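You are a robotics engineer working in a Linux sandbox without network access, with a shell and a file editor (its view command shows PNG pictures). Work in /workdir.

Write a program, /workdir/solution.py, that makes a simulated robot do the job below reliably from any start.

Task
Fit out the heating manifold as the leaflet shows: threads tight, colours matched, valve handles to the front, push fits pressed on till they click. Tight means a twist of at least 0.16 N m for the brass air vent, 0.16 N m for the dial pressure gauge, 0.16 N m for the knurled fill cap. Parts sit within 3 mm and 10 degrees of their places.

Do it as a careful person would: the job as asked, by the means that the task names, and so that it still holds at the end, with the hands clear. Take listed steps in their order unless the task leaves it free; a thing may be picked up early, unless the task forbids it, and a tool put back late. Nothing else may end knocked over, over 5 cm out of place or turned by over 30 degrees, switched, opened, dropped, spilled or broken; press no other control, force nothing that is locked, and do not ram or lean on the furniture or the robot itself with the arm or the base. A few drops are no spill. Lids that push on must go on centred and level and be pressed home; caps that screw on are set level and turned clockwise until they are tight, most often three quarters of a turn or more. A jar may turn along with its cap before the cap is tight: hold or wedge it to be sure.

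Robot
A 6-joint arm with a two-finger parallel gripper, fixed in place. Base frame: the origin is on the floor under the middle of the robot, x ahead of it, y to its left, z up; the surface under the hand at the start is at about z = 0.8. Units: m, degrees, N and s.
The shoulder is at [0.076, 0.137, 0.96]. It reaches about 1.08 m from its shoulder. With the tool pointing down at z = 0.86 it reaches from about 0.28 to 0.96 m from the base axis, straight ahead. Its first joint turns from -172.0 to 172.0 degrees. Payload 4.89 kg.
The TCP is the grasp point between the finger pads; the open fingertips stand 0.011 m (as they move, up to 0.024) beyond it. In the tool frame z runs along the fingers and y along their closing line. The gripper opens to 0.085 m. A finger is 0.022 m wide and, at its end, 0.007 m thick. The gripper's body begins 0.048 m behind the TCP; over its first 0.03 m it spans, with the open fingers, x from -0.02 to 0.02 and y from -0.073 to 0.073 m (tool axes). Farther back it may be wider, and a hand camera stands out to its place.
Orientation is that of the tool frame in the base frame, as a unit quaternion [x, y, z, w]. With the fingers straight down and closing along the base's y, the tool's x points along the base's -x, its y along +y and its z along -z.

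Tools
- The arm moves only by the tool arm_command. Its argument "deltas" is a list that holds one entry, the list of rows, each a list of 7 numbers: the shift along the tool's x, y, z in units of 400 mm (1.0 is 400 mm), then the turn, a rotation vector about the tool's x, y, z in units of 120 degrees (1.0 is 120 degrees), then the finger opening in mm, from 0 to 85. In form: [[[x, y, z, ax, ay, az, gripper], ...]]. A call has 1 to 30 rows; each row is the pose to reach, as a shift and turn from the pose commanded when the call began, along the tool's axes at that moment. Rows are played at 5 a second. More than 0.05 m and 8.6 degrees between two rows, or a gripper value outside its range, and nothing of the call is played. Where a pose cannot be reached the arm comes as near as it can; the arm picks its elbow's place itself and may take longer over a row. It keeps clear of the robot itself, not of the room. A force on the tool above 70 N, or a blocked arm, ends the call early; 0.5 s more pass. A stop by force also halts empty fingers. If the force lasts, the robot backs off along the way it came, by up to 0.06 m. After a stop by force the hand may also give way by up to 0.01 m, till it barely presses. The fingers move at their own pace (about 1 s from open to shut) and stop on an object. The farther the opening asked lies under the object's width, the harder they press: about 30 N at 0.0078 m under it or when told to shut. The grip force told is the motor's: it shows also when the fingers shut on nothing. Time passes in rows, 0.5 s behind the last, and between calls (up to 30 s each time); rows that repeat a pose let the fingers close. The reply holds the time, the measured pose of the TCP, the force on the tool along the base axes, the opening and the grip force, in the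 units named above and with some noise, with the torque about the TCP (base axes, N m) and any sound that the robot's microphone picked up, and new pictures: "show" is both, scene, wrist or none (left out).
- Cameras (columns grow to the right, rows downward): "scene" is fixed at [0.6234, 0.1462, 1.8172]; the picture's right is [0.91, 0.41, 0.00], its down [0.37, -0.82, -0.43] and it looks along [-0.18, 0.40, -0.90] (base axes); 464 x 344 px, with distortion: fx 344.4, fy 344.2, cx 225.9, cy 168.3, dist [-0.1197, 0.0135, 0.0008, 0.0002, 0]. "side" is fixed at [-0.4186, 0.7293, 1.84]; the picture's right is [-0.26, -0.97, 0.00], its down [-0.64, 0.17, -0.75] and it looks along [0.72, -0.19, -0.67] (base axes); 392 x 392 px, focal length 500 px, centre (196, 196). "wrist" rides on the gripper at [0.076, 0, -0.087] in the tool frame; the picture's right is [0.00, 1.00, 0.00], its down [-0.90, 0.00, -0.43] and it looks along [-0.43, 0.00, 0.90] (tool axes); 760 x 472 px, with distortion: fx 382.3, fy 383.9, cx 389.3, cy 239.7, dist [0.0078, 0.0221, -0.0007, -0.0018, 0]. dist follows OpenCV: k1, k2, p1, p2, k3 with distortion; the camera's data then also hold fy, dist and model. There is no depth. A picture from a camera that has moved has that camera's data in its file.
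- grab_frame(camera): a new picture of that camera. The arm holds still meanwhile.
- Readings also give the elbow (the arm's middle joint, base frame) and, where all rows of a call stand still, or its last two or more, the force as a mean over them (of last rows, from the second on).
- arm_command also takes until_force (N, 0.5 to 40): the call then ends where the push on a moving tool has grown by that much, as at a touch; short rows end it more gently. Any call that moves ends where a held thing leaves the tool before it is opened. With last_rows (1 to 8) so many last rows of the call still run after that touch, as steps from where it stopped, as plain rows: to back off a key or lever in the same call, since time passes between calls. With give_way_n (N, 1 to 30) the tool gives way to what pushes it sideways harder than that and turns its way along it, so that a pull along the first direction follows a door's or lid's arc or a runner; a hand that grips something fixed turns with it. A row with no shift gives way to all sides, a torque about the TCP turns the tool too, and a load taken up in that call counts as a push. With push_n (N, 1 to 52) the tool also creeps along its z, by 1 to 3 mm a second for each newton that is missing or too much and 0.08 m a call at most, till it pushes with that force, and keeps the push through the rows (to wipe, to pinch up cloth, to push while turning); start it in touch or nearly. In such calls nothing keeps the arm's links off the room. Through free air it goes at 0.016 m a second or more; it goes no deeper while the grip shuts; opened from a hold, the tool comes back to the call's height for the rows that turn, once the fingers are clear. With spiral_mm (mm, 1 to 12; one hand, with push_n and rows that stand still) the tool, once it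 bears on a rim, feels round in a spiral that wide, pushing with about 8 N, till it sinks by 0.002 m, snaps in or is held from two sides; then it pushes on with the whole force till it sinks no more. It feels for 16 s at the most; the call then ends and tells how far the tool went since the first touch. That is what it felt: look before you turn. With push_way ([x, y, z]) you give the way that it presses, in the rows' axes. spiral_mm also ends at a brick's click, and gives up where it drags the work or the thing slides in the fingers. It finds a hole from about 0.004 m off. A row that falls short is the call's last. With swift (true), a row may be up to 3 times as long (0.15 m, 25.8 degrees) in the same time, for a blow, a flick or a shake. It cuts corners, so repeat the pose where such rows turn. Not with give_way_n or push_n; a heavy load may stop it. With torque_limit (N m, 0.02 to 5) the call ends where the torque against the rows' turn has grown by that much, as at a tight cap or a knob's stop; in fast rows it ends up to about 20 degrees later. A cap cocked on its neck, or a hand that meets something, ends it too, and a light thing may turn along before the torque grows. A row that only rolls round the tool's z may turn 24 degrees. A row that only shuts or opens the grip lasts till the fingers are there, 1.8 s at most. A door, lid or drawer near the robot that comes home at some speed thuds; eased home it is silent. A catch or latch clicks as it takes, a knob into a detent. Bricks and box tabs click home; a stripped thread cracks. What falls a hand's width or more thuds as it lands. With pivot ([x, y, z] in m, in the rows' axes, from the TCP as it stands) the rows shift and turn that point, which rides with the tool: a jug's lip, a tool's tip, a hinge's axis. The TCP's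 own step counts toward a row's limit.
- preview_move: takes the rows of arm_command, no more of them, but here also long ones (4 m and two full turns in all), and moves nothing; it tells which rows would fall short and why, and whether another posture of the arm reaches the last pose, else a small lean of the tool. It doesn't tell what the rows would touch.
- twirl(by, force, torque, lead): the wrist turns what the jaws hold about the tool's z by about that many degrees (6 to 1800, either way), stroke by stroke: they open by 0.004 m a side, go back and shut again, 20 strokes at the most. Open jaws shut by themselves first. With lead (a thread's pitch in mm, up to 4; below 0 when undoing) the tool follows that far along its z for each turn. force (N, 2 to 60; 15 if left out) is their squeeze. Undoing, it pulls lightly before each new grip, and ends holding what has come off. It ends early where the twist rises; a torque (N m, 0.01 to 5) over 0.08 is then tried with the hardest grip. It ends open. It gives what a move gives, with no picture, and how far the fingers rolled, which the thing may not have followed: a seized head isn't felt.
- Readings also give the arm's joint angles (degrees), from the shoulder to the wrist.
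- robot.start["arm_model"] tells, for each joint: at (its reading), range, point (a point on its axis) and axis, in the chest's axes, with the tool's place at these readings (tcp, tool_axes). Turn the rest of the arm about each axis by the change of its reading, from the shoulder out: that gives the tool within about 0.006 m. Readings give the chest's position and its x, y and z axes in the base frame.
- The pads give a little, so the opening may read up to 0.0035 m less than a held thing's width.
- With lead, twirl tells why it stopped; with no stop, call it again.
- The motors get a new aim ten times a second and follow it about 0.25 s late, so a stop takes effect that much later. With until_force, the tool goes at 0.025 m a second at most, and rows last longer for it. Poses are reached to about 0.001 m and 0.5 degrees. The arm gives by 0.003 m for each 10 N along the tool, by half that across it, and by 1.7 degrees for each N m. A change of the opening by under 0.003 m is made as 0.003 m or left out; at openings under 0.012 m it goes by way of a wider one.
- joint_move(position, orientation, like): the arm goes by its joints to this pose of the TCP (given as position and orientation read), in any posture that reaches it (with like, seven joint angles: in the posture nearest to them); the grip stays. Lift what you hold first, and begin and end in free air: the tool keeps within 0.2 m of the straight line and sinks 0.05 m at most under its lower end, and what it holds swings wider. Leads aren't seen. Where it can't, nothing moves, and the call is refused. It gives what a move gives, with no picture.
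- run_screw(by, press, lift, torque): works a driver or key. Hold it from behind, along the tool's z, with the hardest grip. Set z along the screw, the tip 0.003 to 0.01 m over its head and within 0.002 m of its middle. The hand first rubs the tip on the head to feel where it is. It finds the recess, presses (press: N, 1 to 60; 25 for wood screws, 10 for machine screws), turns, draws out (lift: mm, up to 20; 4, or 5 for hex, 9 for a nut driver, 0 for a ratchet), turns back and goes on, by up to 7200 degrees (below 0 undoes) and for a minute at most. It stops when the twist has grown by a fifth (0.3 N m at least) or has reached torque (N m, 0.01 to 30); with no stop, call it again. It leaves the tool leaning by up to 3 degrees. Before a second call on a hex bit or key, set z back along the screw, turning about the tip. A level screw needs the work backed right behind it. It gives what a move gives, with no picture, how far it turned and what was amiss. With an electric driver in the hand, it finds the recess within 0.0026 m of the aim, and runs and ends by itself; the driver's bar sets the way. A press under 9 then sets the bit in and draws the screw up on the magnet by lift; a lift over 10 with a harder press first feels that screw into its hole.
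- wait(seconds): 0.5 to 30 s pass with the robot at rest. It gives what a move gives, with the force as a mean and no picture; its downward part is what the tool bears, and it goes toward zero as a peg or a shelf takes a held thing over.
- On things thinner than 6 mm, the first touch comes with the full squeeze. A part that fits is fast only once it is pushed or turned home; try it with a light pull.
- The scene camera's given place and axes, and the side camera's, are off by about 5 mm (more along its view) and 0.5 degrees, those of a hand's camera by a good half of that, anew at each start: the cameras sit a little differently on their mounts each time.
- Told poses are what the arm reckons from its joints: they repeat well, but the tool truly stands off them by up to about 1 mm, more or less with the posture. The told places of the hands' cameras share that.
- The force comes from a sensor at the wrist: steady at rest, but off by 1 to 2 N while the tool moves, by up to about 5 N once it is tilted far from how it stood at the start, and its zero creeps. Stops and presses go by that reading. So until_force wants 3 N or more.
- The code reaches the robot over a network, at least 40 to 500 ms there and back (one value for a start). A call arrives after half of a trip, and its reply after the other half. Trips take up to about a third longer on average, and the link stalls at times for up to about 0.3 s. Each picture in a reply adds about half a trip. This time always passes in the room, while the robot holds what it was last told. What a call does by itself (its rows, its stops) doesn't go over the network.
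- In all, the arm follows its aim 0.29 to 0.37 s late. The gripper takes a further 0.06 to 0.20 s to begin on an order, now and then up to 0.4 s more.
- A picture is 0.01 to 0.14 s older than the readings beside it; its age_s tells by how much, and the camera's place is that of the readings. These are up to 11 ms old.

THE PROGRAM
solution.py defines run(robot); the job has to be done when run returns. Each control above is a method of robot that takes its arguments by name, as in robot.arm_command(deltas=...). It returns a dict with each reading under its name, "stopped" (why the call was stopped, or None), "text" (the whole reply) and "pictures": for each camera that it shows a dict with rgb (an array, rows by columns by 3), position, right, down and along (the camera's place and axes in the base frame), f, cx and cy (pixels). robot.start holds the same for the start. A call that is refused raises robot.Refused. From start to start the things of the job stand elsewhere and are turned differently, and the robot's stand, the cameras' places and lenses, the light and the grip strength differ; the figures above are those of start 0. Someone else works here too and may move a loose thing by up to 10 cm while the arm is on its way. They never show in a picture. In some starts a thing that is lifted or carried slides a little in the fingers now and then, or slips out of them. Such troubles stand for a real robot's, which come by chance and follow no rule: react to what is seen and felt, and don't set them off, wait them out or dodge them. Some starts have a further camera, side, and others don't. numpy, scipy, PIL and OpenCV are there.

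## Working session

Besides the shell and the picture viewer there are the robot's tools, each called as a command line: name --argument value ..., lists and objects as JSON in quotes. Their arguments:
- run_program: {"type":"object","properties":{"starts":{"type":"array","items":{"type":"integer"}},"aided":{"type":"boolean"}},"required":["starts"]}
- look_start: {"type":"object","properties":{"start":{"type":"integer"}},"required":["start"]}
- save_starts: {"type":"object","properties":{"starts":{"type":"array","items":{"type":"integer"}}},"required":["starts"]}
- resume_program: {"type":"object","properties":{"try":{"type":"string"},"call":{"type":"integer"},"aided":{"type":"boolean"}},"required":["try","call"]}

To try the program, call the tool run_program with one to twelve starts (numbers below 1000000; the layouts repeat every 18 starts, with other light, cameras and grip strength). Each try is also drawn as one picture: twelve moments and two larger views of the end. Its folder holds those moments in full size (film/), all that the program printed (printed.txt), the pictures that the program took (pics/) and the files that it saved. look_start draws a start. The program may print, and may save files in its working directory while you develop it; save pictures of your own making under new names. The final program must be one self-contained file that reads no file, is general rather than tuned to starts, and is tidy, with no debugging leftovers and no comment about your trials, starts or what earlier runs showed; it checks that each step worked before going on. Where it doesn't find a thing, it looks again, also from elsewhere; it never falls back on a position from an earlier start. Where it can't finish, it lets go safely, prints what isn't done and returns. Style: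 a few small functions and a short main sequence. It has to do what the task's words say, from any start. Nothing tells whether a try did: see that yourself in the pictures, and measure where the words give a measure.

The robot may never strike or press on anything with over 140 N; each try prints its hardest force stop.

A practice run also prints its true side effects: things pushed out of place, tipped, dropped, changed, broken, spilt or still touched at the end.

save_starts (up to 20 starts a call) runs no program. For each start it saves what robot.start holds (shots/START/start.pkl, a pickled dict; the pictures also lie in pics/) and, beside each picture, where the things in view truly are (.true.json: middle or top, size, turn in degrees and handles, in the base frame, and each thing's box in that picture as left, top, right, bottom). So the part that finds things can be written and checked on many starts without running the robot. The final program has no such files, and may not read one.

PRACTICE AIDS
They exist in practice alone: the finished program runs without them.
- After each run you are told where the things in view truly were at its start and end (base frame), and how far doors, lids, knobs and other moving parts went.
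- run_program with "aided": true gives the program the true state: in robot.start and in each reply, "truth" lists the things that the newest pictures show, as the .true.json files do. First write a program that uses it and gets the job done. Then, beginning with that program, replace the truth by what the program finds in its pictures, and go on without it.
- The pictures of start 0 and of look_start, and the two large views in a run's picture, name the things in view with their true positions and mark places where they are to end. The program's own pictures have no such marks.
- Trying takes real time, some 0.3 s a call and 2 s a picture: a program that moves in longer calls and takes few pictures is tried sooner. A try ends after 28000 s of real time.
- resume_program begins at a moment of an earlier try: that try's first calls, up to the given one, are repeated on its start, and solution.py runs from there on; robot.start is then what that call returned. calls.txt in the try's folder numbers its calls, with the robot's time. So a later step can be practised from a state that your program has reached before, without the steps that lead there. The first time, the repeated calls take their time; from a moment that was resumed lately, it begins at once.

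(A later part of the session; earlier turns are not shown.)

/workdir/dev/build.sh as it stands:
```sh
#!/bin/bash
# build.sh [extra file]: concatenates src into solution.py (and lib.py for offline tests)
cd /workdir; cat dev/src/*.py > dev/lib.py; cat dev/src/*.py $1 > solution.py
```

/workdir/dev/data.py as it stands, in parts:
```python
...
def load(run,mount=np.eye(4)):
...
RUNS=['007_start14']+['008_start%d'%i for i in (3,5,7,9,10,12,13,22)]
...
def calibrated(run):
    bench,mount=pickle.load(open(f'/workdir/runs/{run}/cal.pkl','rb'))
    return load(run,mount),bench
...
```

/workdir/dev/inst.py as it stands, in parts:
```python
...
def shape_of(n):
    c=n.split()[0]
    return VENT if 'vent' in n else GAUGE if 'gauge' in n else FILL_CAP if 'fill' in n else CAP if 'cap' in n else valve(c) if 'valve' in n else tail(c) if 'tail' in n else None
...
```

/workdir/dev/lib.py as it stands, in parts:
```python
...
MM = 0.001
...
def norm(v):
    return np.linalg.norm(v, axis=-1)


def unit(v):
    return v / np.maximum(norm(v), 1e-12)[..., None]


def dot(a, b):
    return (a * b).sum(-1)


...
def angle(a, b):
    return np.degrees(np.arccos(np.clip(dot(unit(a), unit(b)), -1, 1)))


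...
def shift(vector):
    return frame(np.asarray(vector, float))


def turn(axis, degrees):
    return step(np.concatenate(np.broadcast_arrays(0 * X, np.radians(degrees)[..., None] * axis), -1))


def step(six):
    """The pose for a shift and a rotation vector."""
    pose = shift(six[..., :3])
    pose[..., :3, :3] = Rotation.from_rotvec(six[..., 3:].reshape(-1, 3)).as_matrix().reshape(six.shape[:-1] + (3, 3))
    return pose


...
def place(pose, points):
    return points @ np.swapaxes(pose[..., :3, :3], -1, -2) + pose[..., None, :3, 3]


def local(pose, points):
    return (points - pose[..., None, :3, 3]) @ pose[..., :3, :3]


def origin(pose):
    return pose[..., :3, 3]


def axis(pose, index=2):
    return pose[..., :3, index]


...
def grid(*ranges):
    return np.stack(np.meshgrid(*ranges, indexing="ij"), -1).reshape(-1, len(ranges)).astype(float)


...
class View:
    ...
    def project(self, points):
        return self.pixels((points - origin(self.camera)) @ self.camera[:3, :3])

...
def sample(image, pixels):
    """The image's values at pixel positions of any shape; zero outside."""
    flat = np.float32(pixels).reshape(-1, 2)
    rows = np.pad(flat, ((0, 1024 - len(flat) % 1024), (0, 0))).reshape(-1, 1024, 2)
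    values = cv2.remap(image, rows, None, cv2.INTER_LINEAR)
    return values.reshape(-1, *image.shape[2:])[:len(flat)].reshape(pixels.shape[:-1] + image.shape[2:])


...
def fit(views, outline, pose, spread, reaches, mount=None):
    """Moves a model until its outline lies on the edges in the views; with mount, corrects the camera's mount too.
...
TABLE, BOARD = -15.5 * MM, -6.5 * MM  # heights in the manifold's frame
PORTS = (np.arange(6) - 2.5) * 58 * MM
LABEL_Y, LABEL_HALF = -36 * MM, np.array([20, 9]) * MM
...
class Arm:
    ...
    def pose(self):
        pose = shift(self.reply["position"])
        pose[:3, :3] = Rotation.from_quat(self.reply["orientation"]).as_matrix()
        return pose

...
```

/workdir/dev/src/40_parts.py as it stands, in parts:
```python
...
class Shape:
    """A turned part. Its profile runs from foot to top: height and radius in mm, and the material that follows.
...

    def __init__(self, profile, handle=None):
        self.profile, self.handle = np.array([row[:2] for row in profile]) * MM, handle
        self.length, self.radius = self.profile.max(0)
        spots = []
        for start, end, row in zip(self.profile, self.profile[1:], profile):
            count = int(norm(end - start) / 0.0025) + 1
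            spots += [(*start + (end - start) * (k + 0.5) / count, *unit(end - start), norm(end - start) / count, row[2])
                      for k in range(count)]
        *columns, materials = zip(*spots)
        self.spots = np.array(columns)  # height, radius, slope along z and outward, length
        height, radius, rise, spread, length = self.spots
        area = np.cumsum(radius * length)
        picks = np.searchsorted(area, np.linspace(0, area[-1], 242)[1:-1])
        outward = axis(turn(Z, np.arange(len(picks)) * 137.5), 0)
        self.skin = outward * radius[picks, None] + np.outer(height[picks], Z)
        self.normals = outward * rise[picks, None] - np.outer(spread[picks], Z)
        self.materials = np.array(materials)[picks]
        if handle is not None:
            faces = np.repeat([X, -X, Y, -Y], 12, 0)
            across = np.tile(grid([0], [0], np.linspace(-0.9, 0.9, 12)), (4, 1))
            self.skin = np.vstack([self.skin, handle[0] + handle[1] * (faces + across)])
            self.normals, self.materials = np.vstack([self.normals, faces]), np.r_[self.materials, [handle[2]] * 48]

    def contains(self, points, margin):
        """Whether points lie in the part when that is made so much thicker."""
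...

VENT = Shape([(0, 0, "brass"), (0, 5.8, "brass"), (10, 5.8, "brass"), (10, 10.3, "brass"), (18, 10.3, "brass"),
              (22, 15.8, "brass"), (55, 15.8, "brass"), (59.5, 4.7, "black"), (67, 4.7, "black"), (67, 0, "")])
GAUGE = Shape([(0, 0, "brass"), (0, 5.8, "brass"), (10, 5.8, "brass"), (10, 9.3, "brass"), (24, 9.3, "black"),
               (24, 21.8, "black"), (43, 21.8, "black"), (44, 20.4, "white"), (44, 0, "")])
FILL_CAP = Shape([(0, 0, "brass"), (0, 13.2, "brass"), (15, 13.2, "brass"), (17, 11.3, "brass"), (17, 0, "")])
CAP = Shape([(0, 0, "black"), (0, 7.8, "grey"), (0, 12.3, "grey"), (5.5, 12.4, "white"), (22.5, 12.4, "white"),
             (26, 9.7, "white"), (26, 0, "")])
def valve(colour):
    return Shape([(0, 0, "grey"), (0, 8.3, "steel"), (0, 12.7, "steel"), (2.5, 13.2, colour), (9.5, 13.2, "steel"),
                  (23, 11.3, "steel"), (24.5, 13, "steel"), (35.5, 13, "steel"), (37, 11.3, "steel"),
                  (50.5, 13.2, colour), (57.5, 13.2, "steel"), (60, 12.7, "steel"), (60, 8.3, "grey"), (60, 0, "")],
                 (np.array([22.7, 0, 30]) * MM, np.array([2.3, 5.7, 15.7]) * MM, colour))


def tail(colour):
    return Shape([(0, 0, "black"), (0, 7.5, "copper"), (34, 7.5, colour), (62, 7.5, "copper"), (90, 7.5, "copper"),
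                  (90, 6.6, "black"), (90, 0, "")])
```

View /workdir/v/a.png

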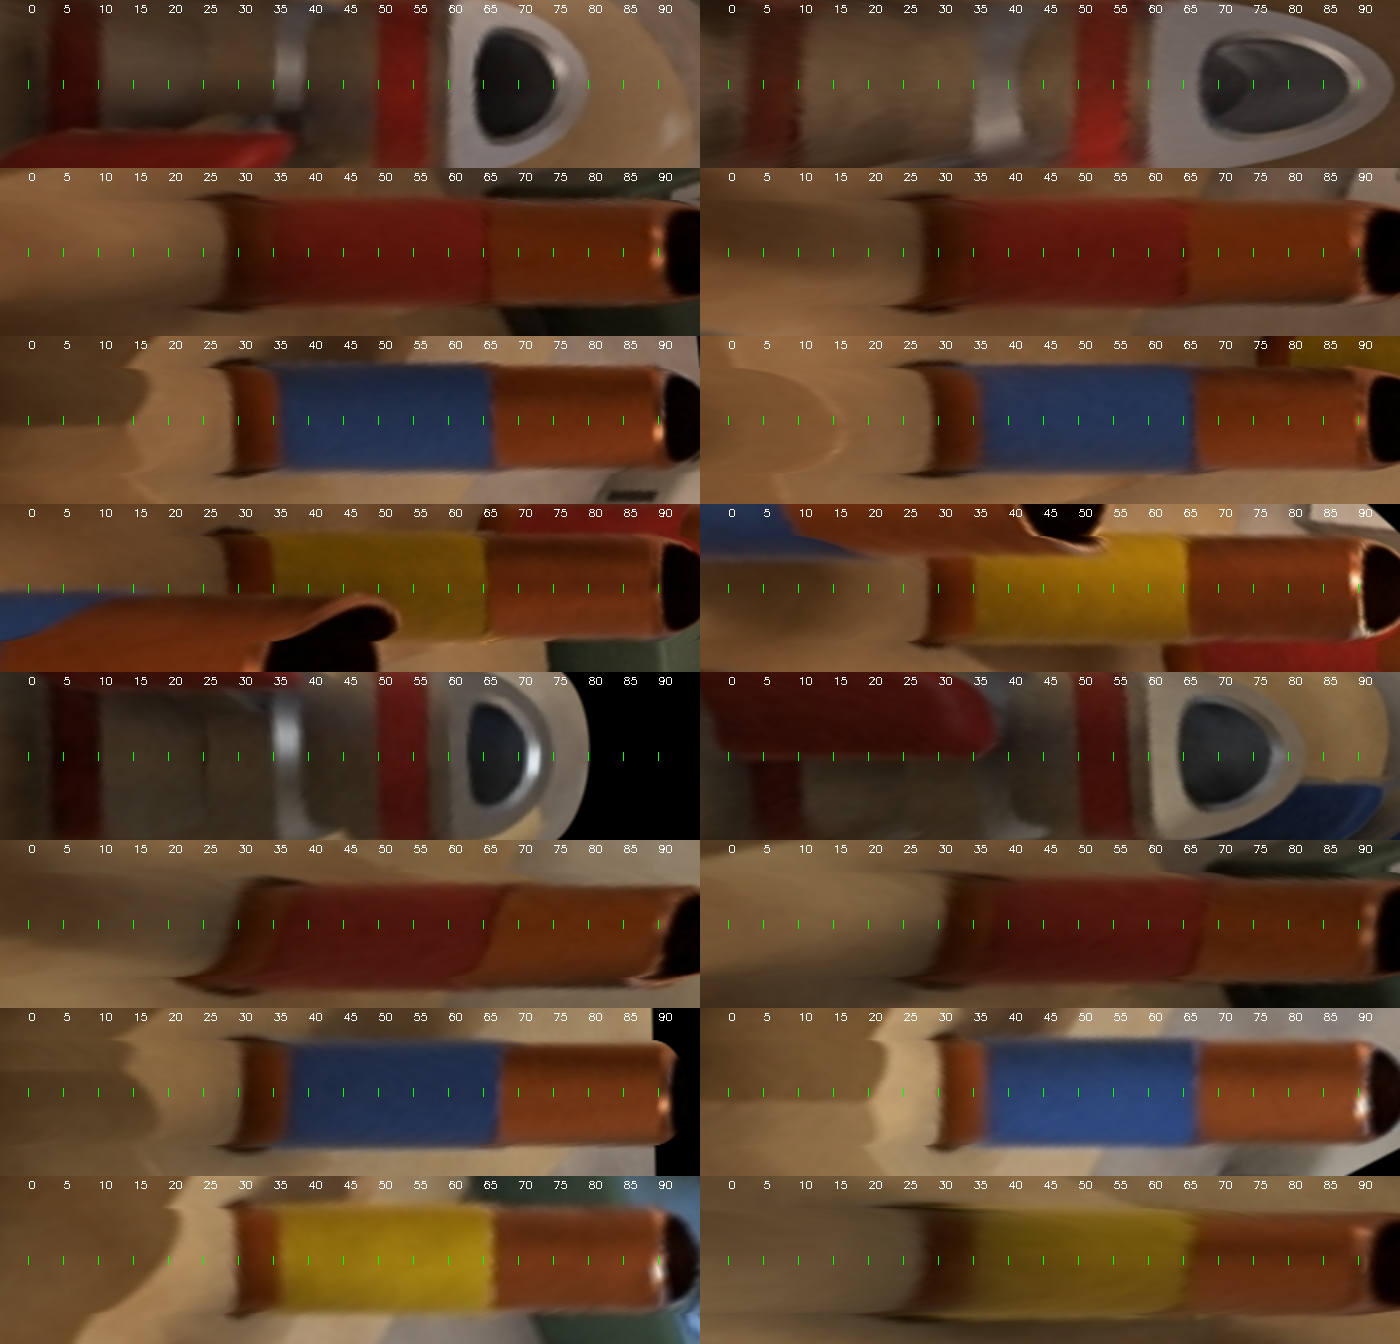

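```bash
cd /workdir/dev; sed -i 's/(34, 7.5, colour), (62, 7.5/(35, 7.5, colour), (65, 7.5/; s/(2.5, 13.2, colour), (9.5, 13.2/(3, 13.2, colour), (10, 13.2/; s/(50.5, 13.2, colour), (57.5, 13.2/(50, 13.2, colour), (57, 13.2/; s/(90, 6.6, "black")/(90, 6.4, "black")/' src/40_parts.py; ./build.sh; python inst.py > inst.txt; grep -E "valve|tail" inst.txt | grep -v " 0 0 sup" | cut -c5- | awk '{$1=$1};1' | sed 's/push fit //' ; cat > t_mat.py <<'E'
from inst import *
I=pickle.load(open('inst.pkl','rb'))
D={}
for run in RUNS:
    V,bench=calibrated(run)
    for vi,v in enumerate(V):
        def add(m,P):
            q=v.project(P); ok=sample(v.free,q)>0
            if ok.any(): D.setdefault((run,m),[]).append(np.c_[sample(v.tones,q)[ok],np.full(ok.sum(),vi)])
        add('board',place(bench,grid(np.linspace(-.32,.32,33),np.linspace(-.17,-.07,11),[BOARD])))
        add('table',place(bench,grid(np.linspace(-.32,.32,33),np.linspace(-.3,-.19,11),[TABLE])))
        add('label',place(bench,grid(np.ravel(PORTS[[0,4,5]][:,None]+np.linspace(-.016,.016,9)),LABEL_Y+np.linspace(-.006,.006,5),[0])))
        add('plate',place(bench,grid(PORTS[:5]+0.029,LABEL_Y+np.linspace(-.006,.006,5),[0])))
        for (r,n,c),(p,t) in I.items():
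            if r!=run: continue
            S=shape_of(n); eye=local(p,origin(v.camera)[None])[0]
            ok=(dot(unit(eye-S.skin),S.normals)>0.4)&~S.contains(S.skin+unit(eye-S.skin)*np.array([2,5,10,18,30])[:,None,None]*MM,-.2*MM).any(0)
            if 'tail' in n: ok&=S.skin[:,2]>0.036
            for m in set(S.materials[ok]): add(m+('_'+n.split()[-1][:4] if m in('white','grey','black','brass') else ''),place(p,S.skin[ok&(S.materials==m)]))
D={k:np.vstack(v) for k,v in D.items()}
pickle.dump(D,open('mat.pkl','wb'))
for run in RUNS:
    b=D[run,'board']; per=np.array([np.median(b[b[:,3]==i,:3],0) for i in np.unique(b[:,3]) if (b[:,3]==i).sum()>100])
    print(run,'board',np.median(b[:,:3],0),'sd over views',per.std(0),'table-board',np.median(D[run,'table'][:,:3],0)-np.median(b[:,:3],0),'label-board',np.median(D[run,'label'][:,:3],0)-np.median(b[:,:3],0))
for m in sorted({k[1] for k in D}):
    A=[D[r,m][:,:3]-np.median(D[r,'board'][:,:3],0) for r in RUNS if (r,m) in D]
    a=np.vstack(A); med=np.median(a,0)
    print('%-11s'%m,med,'spread',(np.percentile(a,84,0)-np.percentile(a,16,0))/2,'between',np.array([np.median(x,0) for x in A]).std(0))
E
python t_mat.py
```

```text
start14 red valve 3 0 sup 0.59 tilt 0.4 [-1.232 0.93 0.452]
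start14 yellow banded pipe tail 3 0 sup 0.39 tilt 0.5 [-0.083 0.724 0.231]
start3 red valve 2 90 sup 0.37 tilt 88.2 [-0.199 -0.555 0.848]
start3 yellow banded pipe tail 2 0 sup 0.40 tilt 0.8 [ 0.647 -0.329 -0.61 ]
start5 red valve 2 0 sup 0.62 tilt 0.4 [0.363 0.146 0.298]
start5 yellow banded pipe tail 2 0 sup 0.48 tilt 0.7 [ 0.067 0.19 -0.151]
start7 red valve 2 0 sup 0.63 tilt 0.6 [0.799 0.611 0.764]
start7 yellow banded pipe tail 2 0 sup 0.45 tilt 1.1 [ 0.913 0.048 -0.554]
start9 red valve 2 0 sup 0.62 tilt 0.3 [ 0.864 0.498 -0.361]
start9 yellow banded pipe tail 2 0 sup 0.44 tilt 0.5 [ 0.199 -0.007 0.166]
start10 red valve 2 0 sup 0.59 tilt 0.3 [-0.789 -0.48 -0.23 ]
start10 yellow banded pipe tail 2 0 sup 0.46 tilt 0.9 [-0.564 -0.041 0.256]
start12 red valve 2 0 sup 0.57 tilt 0.8 [0.299 0.583 0.682]
start12 blue valve 2 90 sup 0.58 tilt 89.5 [-0.589 0.073 1.568]
start12 yellow banded pipe tail 2 0 sup 0.47 tilt 1.1 [ 0.158 -0.556 -0.774]
start13 red valve 2 0 sup 0.58 tilt 0.6 [-0.859 -0.999 -0.326]
start13 yellow valve 2 90 sup 0.41 tilt 90.5 [-0.001 -0.49 -1.141]
start13 yellow banded pipe tail 2 0 sup 0.45 tilt 0.3 [-0.474 -1.45 -0.328]
start22 red valve 2 0 sup 0.57 tilt 0.3 [-1.026 0.975 0.532]
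start22 yellow banded pipe tail 2 0 sup 0.36 tilt 0.6 [-1.006 0.348 1.176]
007_start14 board [4.923 0.214 0.333] sd over views [0.111 0.019 0.032] table-board [ 0.185 -0.081 -0.192] label-board [-0.086 -0.157 -0.264]
008_start3 board [4.71  0.225 0.418] sd over views [0.071 0.015 0.029] table-board [ 0.121 -0.079 -0.182] label-board [-0.101 -0.161 -0.266]
008_start5 board [4.661 0.28  0.4  ] sd over views [0.124 0.013 0.024] table-board [ 0.178 -0.081 -0.183] label-board [-0.047 -0.167 -0.27 ]
008_start7 board [4.768 0.178 0.312] sd over views [0.089 0.011 0.02 ] table-board [ 0.199 -0.08  -0.178] label-board [-0.078 -0.161 -0.262]
008_start9 board [4.68  0.261 0.354] sd over views [0.084 0.007 0.021] table-board [ 0.124 -0.076 -0.187] label-board [-0.107 -0.154 -0.256]
008_start10 board [4.728 0.234 0.436] sd over views [0.102 0.012 0.026] table-board [ 0.084 -0.071 -0.177] label-board [-0.063 -0.159 -0.252]
008_start12 board [4.791 0.273 0.375] sd over views [0.095 0.012 0.021] table-board [ 0.166 -0.081 -0.18 ] label-board [-0.026 -0.148 -0.244]
008_start13 board [4.735 0.195 0.358] sd over views [0.088 0.011 0.024] table-board [ 0.131 -0.077 -0.179] label-board [-0.06  -0.16  -0.254]
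008_start22 board [4.784 0.24  0.341] sd over views [0.072 0.014 0.024] table-board [ 0.179 -0.078 -0.179] label-board [-0.017 -0.164 -0.266]
black_cap   [-0.669 -0.08  -0.139] spread [0.335 0.028 0.052] between [0.18  0.012 0.027]
black_gaug  [-1.06  -0.073 -0.178] spread [0.355 0.066 0.104] between [0.07  0.038 0.064]
black_tail  [-1.897  0.347 -0.143] spread [0.66  0.282 0.157] between [0.149 0.055 0.026]
black_vent  [-0.972 -0.065 -0.174] spread [0.284 0.077 0.135] between [0.072 0.03  0.057]
blue        [-0.69  -0.403 -0.713] spread [0.208 0.146 0.126] between [0.053 0.01  0.011]
board       [0. 0. 0.] spread [0.239 0.036 0.065] between [0. 0. 0.]
brass_cap   [-0.621  0.135  0.677] spread [0.243 0.055 0.16 ] between [0.047 0.013 0.037]
brass_gaug  [-0.834  0.113  0.553] spread [0.359 0.082 0.352] between [0.165 0.036 0.177]
brass_vent  [-0.639  0.141  0.677] spread [0.325 0.078 0.23 ] between [0.067 0.016 0.036]
copper      [-0.771  0.459  0.395] spread [0.231 0.146 0.273] between [0.049 0.009 0.03 ]
grey_cap    [-0.286 -0.105 -0.202] spread [0.383 0.041 0.064] between [0.183 0.016 0.025]
grey_valv   [-0.605 -0.191 -0.323] spread [0.39  0.036 0.047] between [0.054 0.011 0.012]
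label       [-0.064 -0.159 -0.259] spread [0.344 0.021 0.025] between [0.03  0.005 0.008]
plate       [-0.873 -0.17  -0.303] spread [0.251 0.03  0.031] between [0.034 0.005 0.008]
red         [-0.88   0.809 -0.02 ] spread [0.204 0.162 0.068] between [0.074 0.026 0.03 ]
steel       [-0.345 -0.071 -0.183] spread [0.261 0.075 0.119] between [0.047 0.019 0.031]
table       [ 0.155 -0.079 -0.182] spread [0.176 0.021 0.027] between [0.036 0.003 0.005]
white_cap   [ 0.287 -0.129 -0.217] spread [0.286 0.03  0.037] between [0.062 0.004 0.007]
white_gaug  [ 0.448 -0.151 -0.245] spread [0.166 0.022 0.025] between [0.067 0.009 0.016]
yellow      [-0.592  0.085  1.126] spread [0.216 0.033 0.366] between [0.069 0.01  0.117]
```

```bash
cd /workdir/dev
cat > src/45_find.py <<'E'


# ---------------------------------------------------------------- finding parts

MATERIALS = {  # mean and spread of the three tones, measured from those of the kit board
    "board": ((0, 0, 0), (0.25, 0.04, 0.07)), "table": ((0.15, -0.08, -0.18), (0.2, 0.022, 0.03)),
    "brass": ((-0.6, 0.14, 0.7), (0.35, 0.07, 0.2)), "copper": ((-0.77, 0.48, 0.4), (0.25, 0.12, 0.2)),
    "steel": ((-0.35, -0.08, -0.2), (0.3, 0.07, 0.11)), "grey": ((-0.45, -0.15, -0.27), (0.4, 0.055, 0.075)),
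    "white": ((0.32, -0.135, -0.225), (0.28, 0.028, 0.035)), "black": ((-1.15, -0.08, -0.19), (0.4, 0.08, 0.11)),
    "red": ((-0.88, 0.8, -0.02), (0.25, 0.17, 0.08)), "blue": ((-0.69, -0.4, -0.71), (0.25, 0.13, 0.13)),
    "yellow": ((-0.59, 0.085, 1.15), (0.25, 0.04, 0.25)), "any": ((-0.5, 0.05, 0), (0.8, 0.25, 0.4))}
RANDOM = np.random.default_rng(0)


def likeness(shades, materials):
    """How much likelier the tones are for these materials than for the background, as a logarithm."""
    def density(names):
        mean, spread = np.moveaxis(np.float32([MATERIALS[name] for name in names]), 1, 0)
        return np.exp(-0.5 * (((shades - mean) / spread) ** 2).sum(-1)) / spread.prod(-1)

    other = 0.2 * density(["any"]) + 1e-3
    return np.log((density(materials) + other) / (0.4 * density(["board"]) + 0.4 * density(["table"]) + other)).clip(-2, 3)


def board_tone(views, bench):
    points = place(bench, grid(np.linspace(-0.32, 0.32, 33), np.linspace(-0.17, -0.07, 11), [BOARD]))
    pixels = [view.project(points) for view in views]
    return np.median(np.vstack([sample(view.tones, at)[sample(view.free, at) > 0]
                                for view, at in zip(views, pixels)]), 0)


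def floor_under(bench, points, margin=0.0):
    """The height of the board or the table under the points."""
    at = local(bench, points)
    on_board = (abs(at[..., 0]) < 0.33 + margin) & (abs(at[..., 1] + 0.035) < 0.14 + margin)
    return origin(bench)[2] + np.where(on_board, BOARD, TABLE)


def colour_score(views, tone, shape, poses):
    """How well the colours in the views suit the part at each of the poses."""
    total, area = 0, 0
    for index, view in enumerate(views):
        some = slice(index % 3, None, 3)
        seen = np.linalg.inv(view.camera) @ poses
        points = place(seen, shape.skin[some])
        pixels = view.pixels(points)
        facing = np.maximum(-dot(unit(points), shape.normals[some] @ np.swapaxes(seen[..., :3, :3], -1, -2)) - 0.15, 0)
        weights = facing * sample(view.free, pixels)
        total += (weights * likeness(sample(view.tones, pixels) - tone, shape.materials[some])).sum(-1)
        area += (weights + 0.3 * (facing - weights)).sum(-1)
    return total / area


def seeds(views, tone, bench, shape, count):
    """The places on the bench where the part's telling colour stands out most."""
    flat = grid(np.arange(-0.55, 0.55, 0.004), np.arange(-0.45, 0.3, 0.004), [0]).reshape(275, -1, 3)
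    found = []
    for height in BOARD + np.array([shape.radius, shape.length * 0.55]):
        points, total, seen = place(bench, flat + height * Z), 0, 1.0
        for view in views:
            pixels = view.project(points)
            free = sample(view.free, pixels)
            total, seen = total + free * likeness(sample(view.tones, pixels) - tone, [shape.telling]), seen + free
        mean = total / seen
        contrast = cv2.GaussianBlur(mean, (0, 0), 1.7) - cv2.GaussianBlur(np.maximum(mean, -1), (0, 0), 6)
        peaks = (contrast == cv2.dilate(contrast, np.ones((9, 9)))) & (contrast > 0)
        found += zip(contrast[peaks], points[peaks])
    places = []
    for _, point in sorted(found, key=lambda peak: -peak[0]):
        if all(norm((point - other)[:2]) > 0.025 for other in places):
            places.append(point)
    return places[:count]


def search_pose(views, tone, bench, shape, seed):
    """The part's best pose near the seed by colour alone: many guesses, of which the best are varied."""
    count = 600
    tilts = RANDOM.choice([0, 0, 0, 90, 90, 90, 90, 90, 90, 180, 30, 60], count)
    yaws, rolls = RANDOM.uniform(0, 360, (2, count))
    middles = shift(seed + RANDOM.normal(0, 0.3 * shape.length, (count, 3)) * [1, 1, 0] * RANDOM.random((count, 1)))
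    middles = middles @ turn(Z, yaws) @ turn(Y, tilts) @ turn(Z, rolls)
    for spread in (1, 0.7, 0.5, 0.3, 0.2):
        poses = middles @ shift(-shape.middle)
        skin = place(poses, shape.skin)
        poses[:, 2, 3] += (floor_under(bench, skin) - skin[..., 2]).max(-1)
        scores = colour_score(views, tone, shape, poses)
        best = poses[np.argsort(-scores)[:24]]
        changes = RANDOM.normal(0, spread, (8, 24, 6)) * [0.005, 0.005, 0.005, 0.15, 0.15, 0.5]
        changes[0] = 0
        middles = (best @ shift(shape.middle) @ step(changes)).reshape(-1, 4, 4)
    return scores.max(), best[0]


def settle(views, tone, shape, pose):
    """Fits the part's outline to the views, either way up. Returns the quality of the fit and the pose."""
    results = []
    for flip in (0, 180):
        start = pose @ shift(shape.middle) @ turn(X, flip) @ shift(-shape.middle)
        fitted, _, support = fit(views, shape.outline, start, shape.slack, [5, 4, 3, 2, 2])
        results.append((support, colour_score(views, tone, shape, fitted), fitted))
    return max(results, key=lambda r: r[0] + 0.1 * r[1])


def best_views(views, point, count):
    """The nearest views that show the point."""
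    showing = [view for view in views if sample(view.free, view.project(point))]
    return sorted(showing, key=lambda view: norm(origin(view.camera) - point))[:count]
E
python - <<'E'
s=open('src/40_parts.py').read()
s=s.replace('def __init__(self, profile, handle=None):','def __init__(self, telling, profile, handle=None):')
s=s.replace('''        self.length, self.radius = self.profile.max(0)
''','''        self.length, self.radius = self.profile.max(0)
        self.telling, self.middle = telling, self.length / 2 * Z
        self.slack = np.array([0.005, 0.005, 0.005, 0.15, 0.15, 1e-9 if handle is None else 0.3])
''')
s=s.replace('VENT = Shape([','VENT = Shape("brass", [').replace('GAUGE = Shape([','GAUGE = Shape("black", [').replace('FILL_CAP = Shape([','FILL_CAP = Shape("brass", [').replace('\nCAP = Shape([','\nCAP = Shape("white", [').replace('return Shape([','return Shape(colour, [')
open('src/40_parts.py','w').write(s)
E
./build.sh; cat > t_find.py <<'E'
from inst import *
import sys
I=pickle.load(open('inst.pkl','rb'))
for run in [RUNS[int(i)] for i in sys.argv[1]]:
    V,bench=calibrated(run); V=[v for v in V if v.tag in('survey',)]
    tone=board_tone(V,bench)
    names=sorted({n for (r,n,c) in I if r==run})
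    for n in names:
        S=shape_of(n); T=[p for (r,m,c),(p,t) in I.items() if r==run and m==n]
        t0=time.time(); sd=seeds(V,tone,bench,S,12); t1=time.time()
        R=[]
        for k,s in enumerate(sd):
            W=best_views(V,s,6)
            if len(W)<2: continue
            sc,p=search_pose(W,tone,bench,S,s)
            sup,col,p=settle(W,tone,S,p)
            d=[norm(place(p,S.middle[None])-place(q,S.middle[None]))[0] for q in T]; j=np.argmin(d)
            R.append((k,sc,sup,col,d[j],angle(axis(p),axis(T[j])),local(bench,place(p,S.middle[None]))[0]))
        good=[r for r in R if r[4]<0.01]; bad=[r for r in R if r[4]>=0.01]
        f=max(bad,key=lambda r:r[2]+.1*r[3]) if bad else None
        print(run[4:],n.replace('push fit ','')[:12],' '.join('[#%d s%.2f c%.1f %.0fmm %.0f°]'%(r[0],r[2],r[3],r[4]*1e3,r[5]) for r in good),'| false #%d s%.2f c%.1f'%(f[0],f[2],f[3]) if f else '',np.round(f[6][:2],2) if f else '',flush=True)
E
time (python t_find.py 013 > f1.txt & python t_find.py 46 > f2.txt; wait); cat f1.txt f2.txt
```

```text
start14 blue banded  [#1 s0.33 c1.1 3mm 7°] | false #11 s0.42 c1.4 [-0.27  0.26]
start14 blue valve [#1 s0.43 c1.5 2mm 6°] | false #0 s0.32 c1.5 [ 0.   -0.03]
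start14 brass air ve [#1 s0.55 c2.7 1mm 1°] [#9 s0.41 c2.4 1mm 12°] | false #4 s0.53 c2.5 [0.15 0.01]
start14 dial pressur [#0 s0.68 c2.3 0mm 1°] | false #4 s0.42 c2.4 [ 0.15 -0.01]
start14 knurled fill [#0 s0.58 c2.4 1mm 105°] | false #2 s0.58 c2.0 [-0.3  0.2]
start14 red banded p [#0 s0.46 c1.3 1mm 175°] | false #1 s0.50 c1.5 [-0.32  0.2 ]
start14 red valve [#1 s0.68 c1.3 1mm 180°] | false #10 s0.38 c1.8 [-0.11 -0.04]
start14 white cap [#0 s0.39 c2.5 1mm 87°] [#5 s0.59 c1.1 2mm 7°] [#6 s0.72 c1.0 1mm 1°] | false #1 s0.39 c2.7 [-0.15 -0.22]
start14 yellow bande [#2 s0.39 c1.3 3mm 0°] | false #5 s0.47 c1.9 [-0.13  0.02]
start14 yellow valve [#7 s0.48 c1.1 5mm 171°] | false #9 s0.36 c2.3 [ 0.08 -0.05]
start3 blue banded  [#2 s0.47 c1.0 1mm 1°] | false #0 s0.43 c2.0 [-0.02 -0.06]
start3 blue valve [#1 s0.69 c1.9 1mm 179°] | false #10 s0.32 c2.7 [0.04 0.14]
start3 brass air ve [#3 s0.47 c2.6 1mm 6°] | false #6 s0.50 c2.9 [0.14 0.01]
start3 dial pressur [#0 s0.59 c2.9 2mm 1°] | false #2 s0.50 c2.0 [-0.43  0.14]
start3 knurled fill [#0 s0.84 c3.0 2mm 177°] | false #4 s0.53 c2.8 [ 0.03 -0.04]
start3 red banded p [#0 s0.51 c1.3 2mm 176°] | false #3 s0.43 c1.3 [-0.08  0.01]
start3 red valve  | false #8 s0.39 c2.1 [-0.26 -0.05]
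start3 white cap [#0 s0.71 c2.1 1mm 2°] [#2 s0.70 c1.9 1mm 0°] [#3 s0.67 c2.6 1mm 1°] | false #1 s0.34 c2.9 [-0.15 -0.03]
start3 yellow bande [#2 s0.40 c1.5 3mm 6°] | false #5 s0.49 c2.1 [ 0.03 -0.05]
start3 yellow valve  | false #1 s0.70 c1.1 [-0.09 -0.34]
start7 blue banded  [#2 s0.50 c0.9 2mm 2°] | false #0 s0.46 c2.0 [-0.03 -0.05]
start7 blue valve [#1 s0.51 c1.8 3mm 2°] | false #0 s0.30 c1.6 [ 0.01 -0.04]
start7 brass air ve  | false #4 s0.43 c2.7 [-0.16  0.01]
start7 dial pressur  | false #2 s0.47 c2.1 [-0.43  0.14]
start7 knurled fill [#0 s0.82 c3.0 2mm 180°] | false #3 s0.62 c2.7 [ 0.03 -0.04]
start7 red banded p [#0 s0.47 c1.7 3mm 8°] | false #3 s0.49 c1.5 [-0.08  0.01]
start7 red valve [#1 s0.52 c1.4 1mm 179°] | false #9 s0.37 c2.2 [-0.15 -0.05]
start7 white cap [#0 s0.71 c1.9 1mm 0°] [#1 s0.70 c2.5 1mm 1°] [#3 s0.74 c1.4 1mm 1°] | false #5 s0.36 c2.8 [-0.16 -0.04]
start7 yellow bande [#1 s0.46 c1.5 3mm 2°] | false #3 s0.59 c1.4 [-0.3   0.18]
start7 yellow valve [#8 s0.51 c1.3 4mm 173°] | false #6 s0.39 c2.4 [-0.16 -0.04]
start9 blue banded  [#2 s0.50 c1.0 1mm 2°] | false #0 s0.37 c1.9 [-0.02 -0.04]
start9 blue valve [#1 s0.39 c2.1 7mm 20°] | false #9 s0.24 c2.6 [0.13 0.14]
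start9 brass air ve [#3 s0.57 c2.6 1mm 3°] | false #6 s0.50 c2.5 [-0.16  0.01]
start9 dial pressur  | false #1 s0.42 c2.3 [-0.42  0.12]
start9 knurled fill [#0 s0.90 c3.0 2mm 179°] | false #3 s0.51 c2.7 [ 0.03 -0.04]
start9 red banded p [#0 s0.56 c1.2 1mm 175°] | false #5 s0.49 c1.3 [-0.32  0.2 ]
start9 red valve [#1 s0.54 c1.9 5mm 10°] | false #6 s0.32 c2.5 [-0.13 -0.04]
start9 white cap [#0 s0.73 c2.3 0mm 0°] [#1 s0.74 c2.0 0mm 1°] [#3 s0.65 c1.4 2mm 178°] | false #2 s0.32 c3.0 [-0.15 -0.03]
start9 yellow bande [#3 s0.45 c1.3 3mm 1°] | false #4 s0.55 c1.6 [-0.3   0.18]
start9 yellow valve [#10 s0.45 c1.6 7mm 14°] | false #6 s0.36 c2.7 [-0.15 -0.04]
start12 blue banded  [#2 s0.50 c1.0 2mm 2°] | false #0 s0.42 c1.9 [-0.02 -0.05]
start12 blue valve  | false #7 s0.36 c2.5 [-0.29  0.05]
start12 brass air ve [#1 s0.57 c2.6 1mm 3°] [#2 s0.44 c2.5 1mm 11°] | false #7 s0.50 c2.8 [0.15 0.01]
start12 dial pressur  | false #2 s0.48 c2.6 [ 0.15 -0.01]
start12 knurled fill [#0 s0.86 c3.0 3mm 176°] | false #2 s0.61 c1.9 [-0.3   0.19]
start12 red banded p [#0 s0.44 c1.9 5mm 174°] [#7 s0.55 c1.5 3mm 178°] | false #4 s0.53 c1.3 [-0.28  0.19]
start12 red valve [#1 s0.64 c2.0 2mm 2°] | false #11 s0.28 c2.9 [0.43 0.05]
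start12 white cap [#0 s0.76 c2.4 0mm 1°] [#1 s0.45 c2.7 2mm 108°] [#2 s0.65 c2.0 1mm 3°] | false #6 s0.40 c2.5 [-0.29  0.06]
start12 yellow bande [#2 s0.46 c1.4 4mm 3°] | false #4 s0.58 c1.6 [-0.3   0.18]
start12 yellow valve [#7 s0.40 c1.9 9mm 17°] | false #6 s0.39 c2.5 [-0.15 -0.04]
real	2m15.655s
user	3m44.755s
sys	0m1.406s
```

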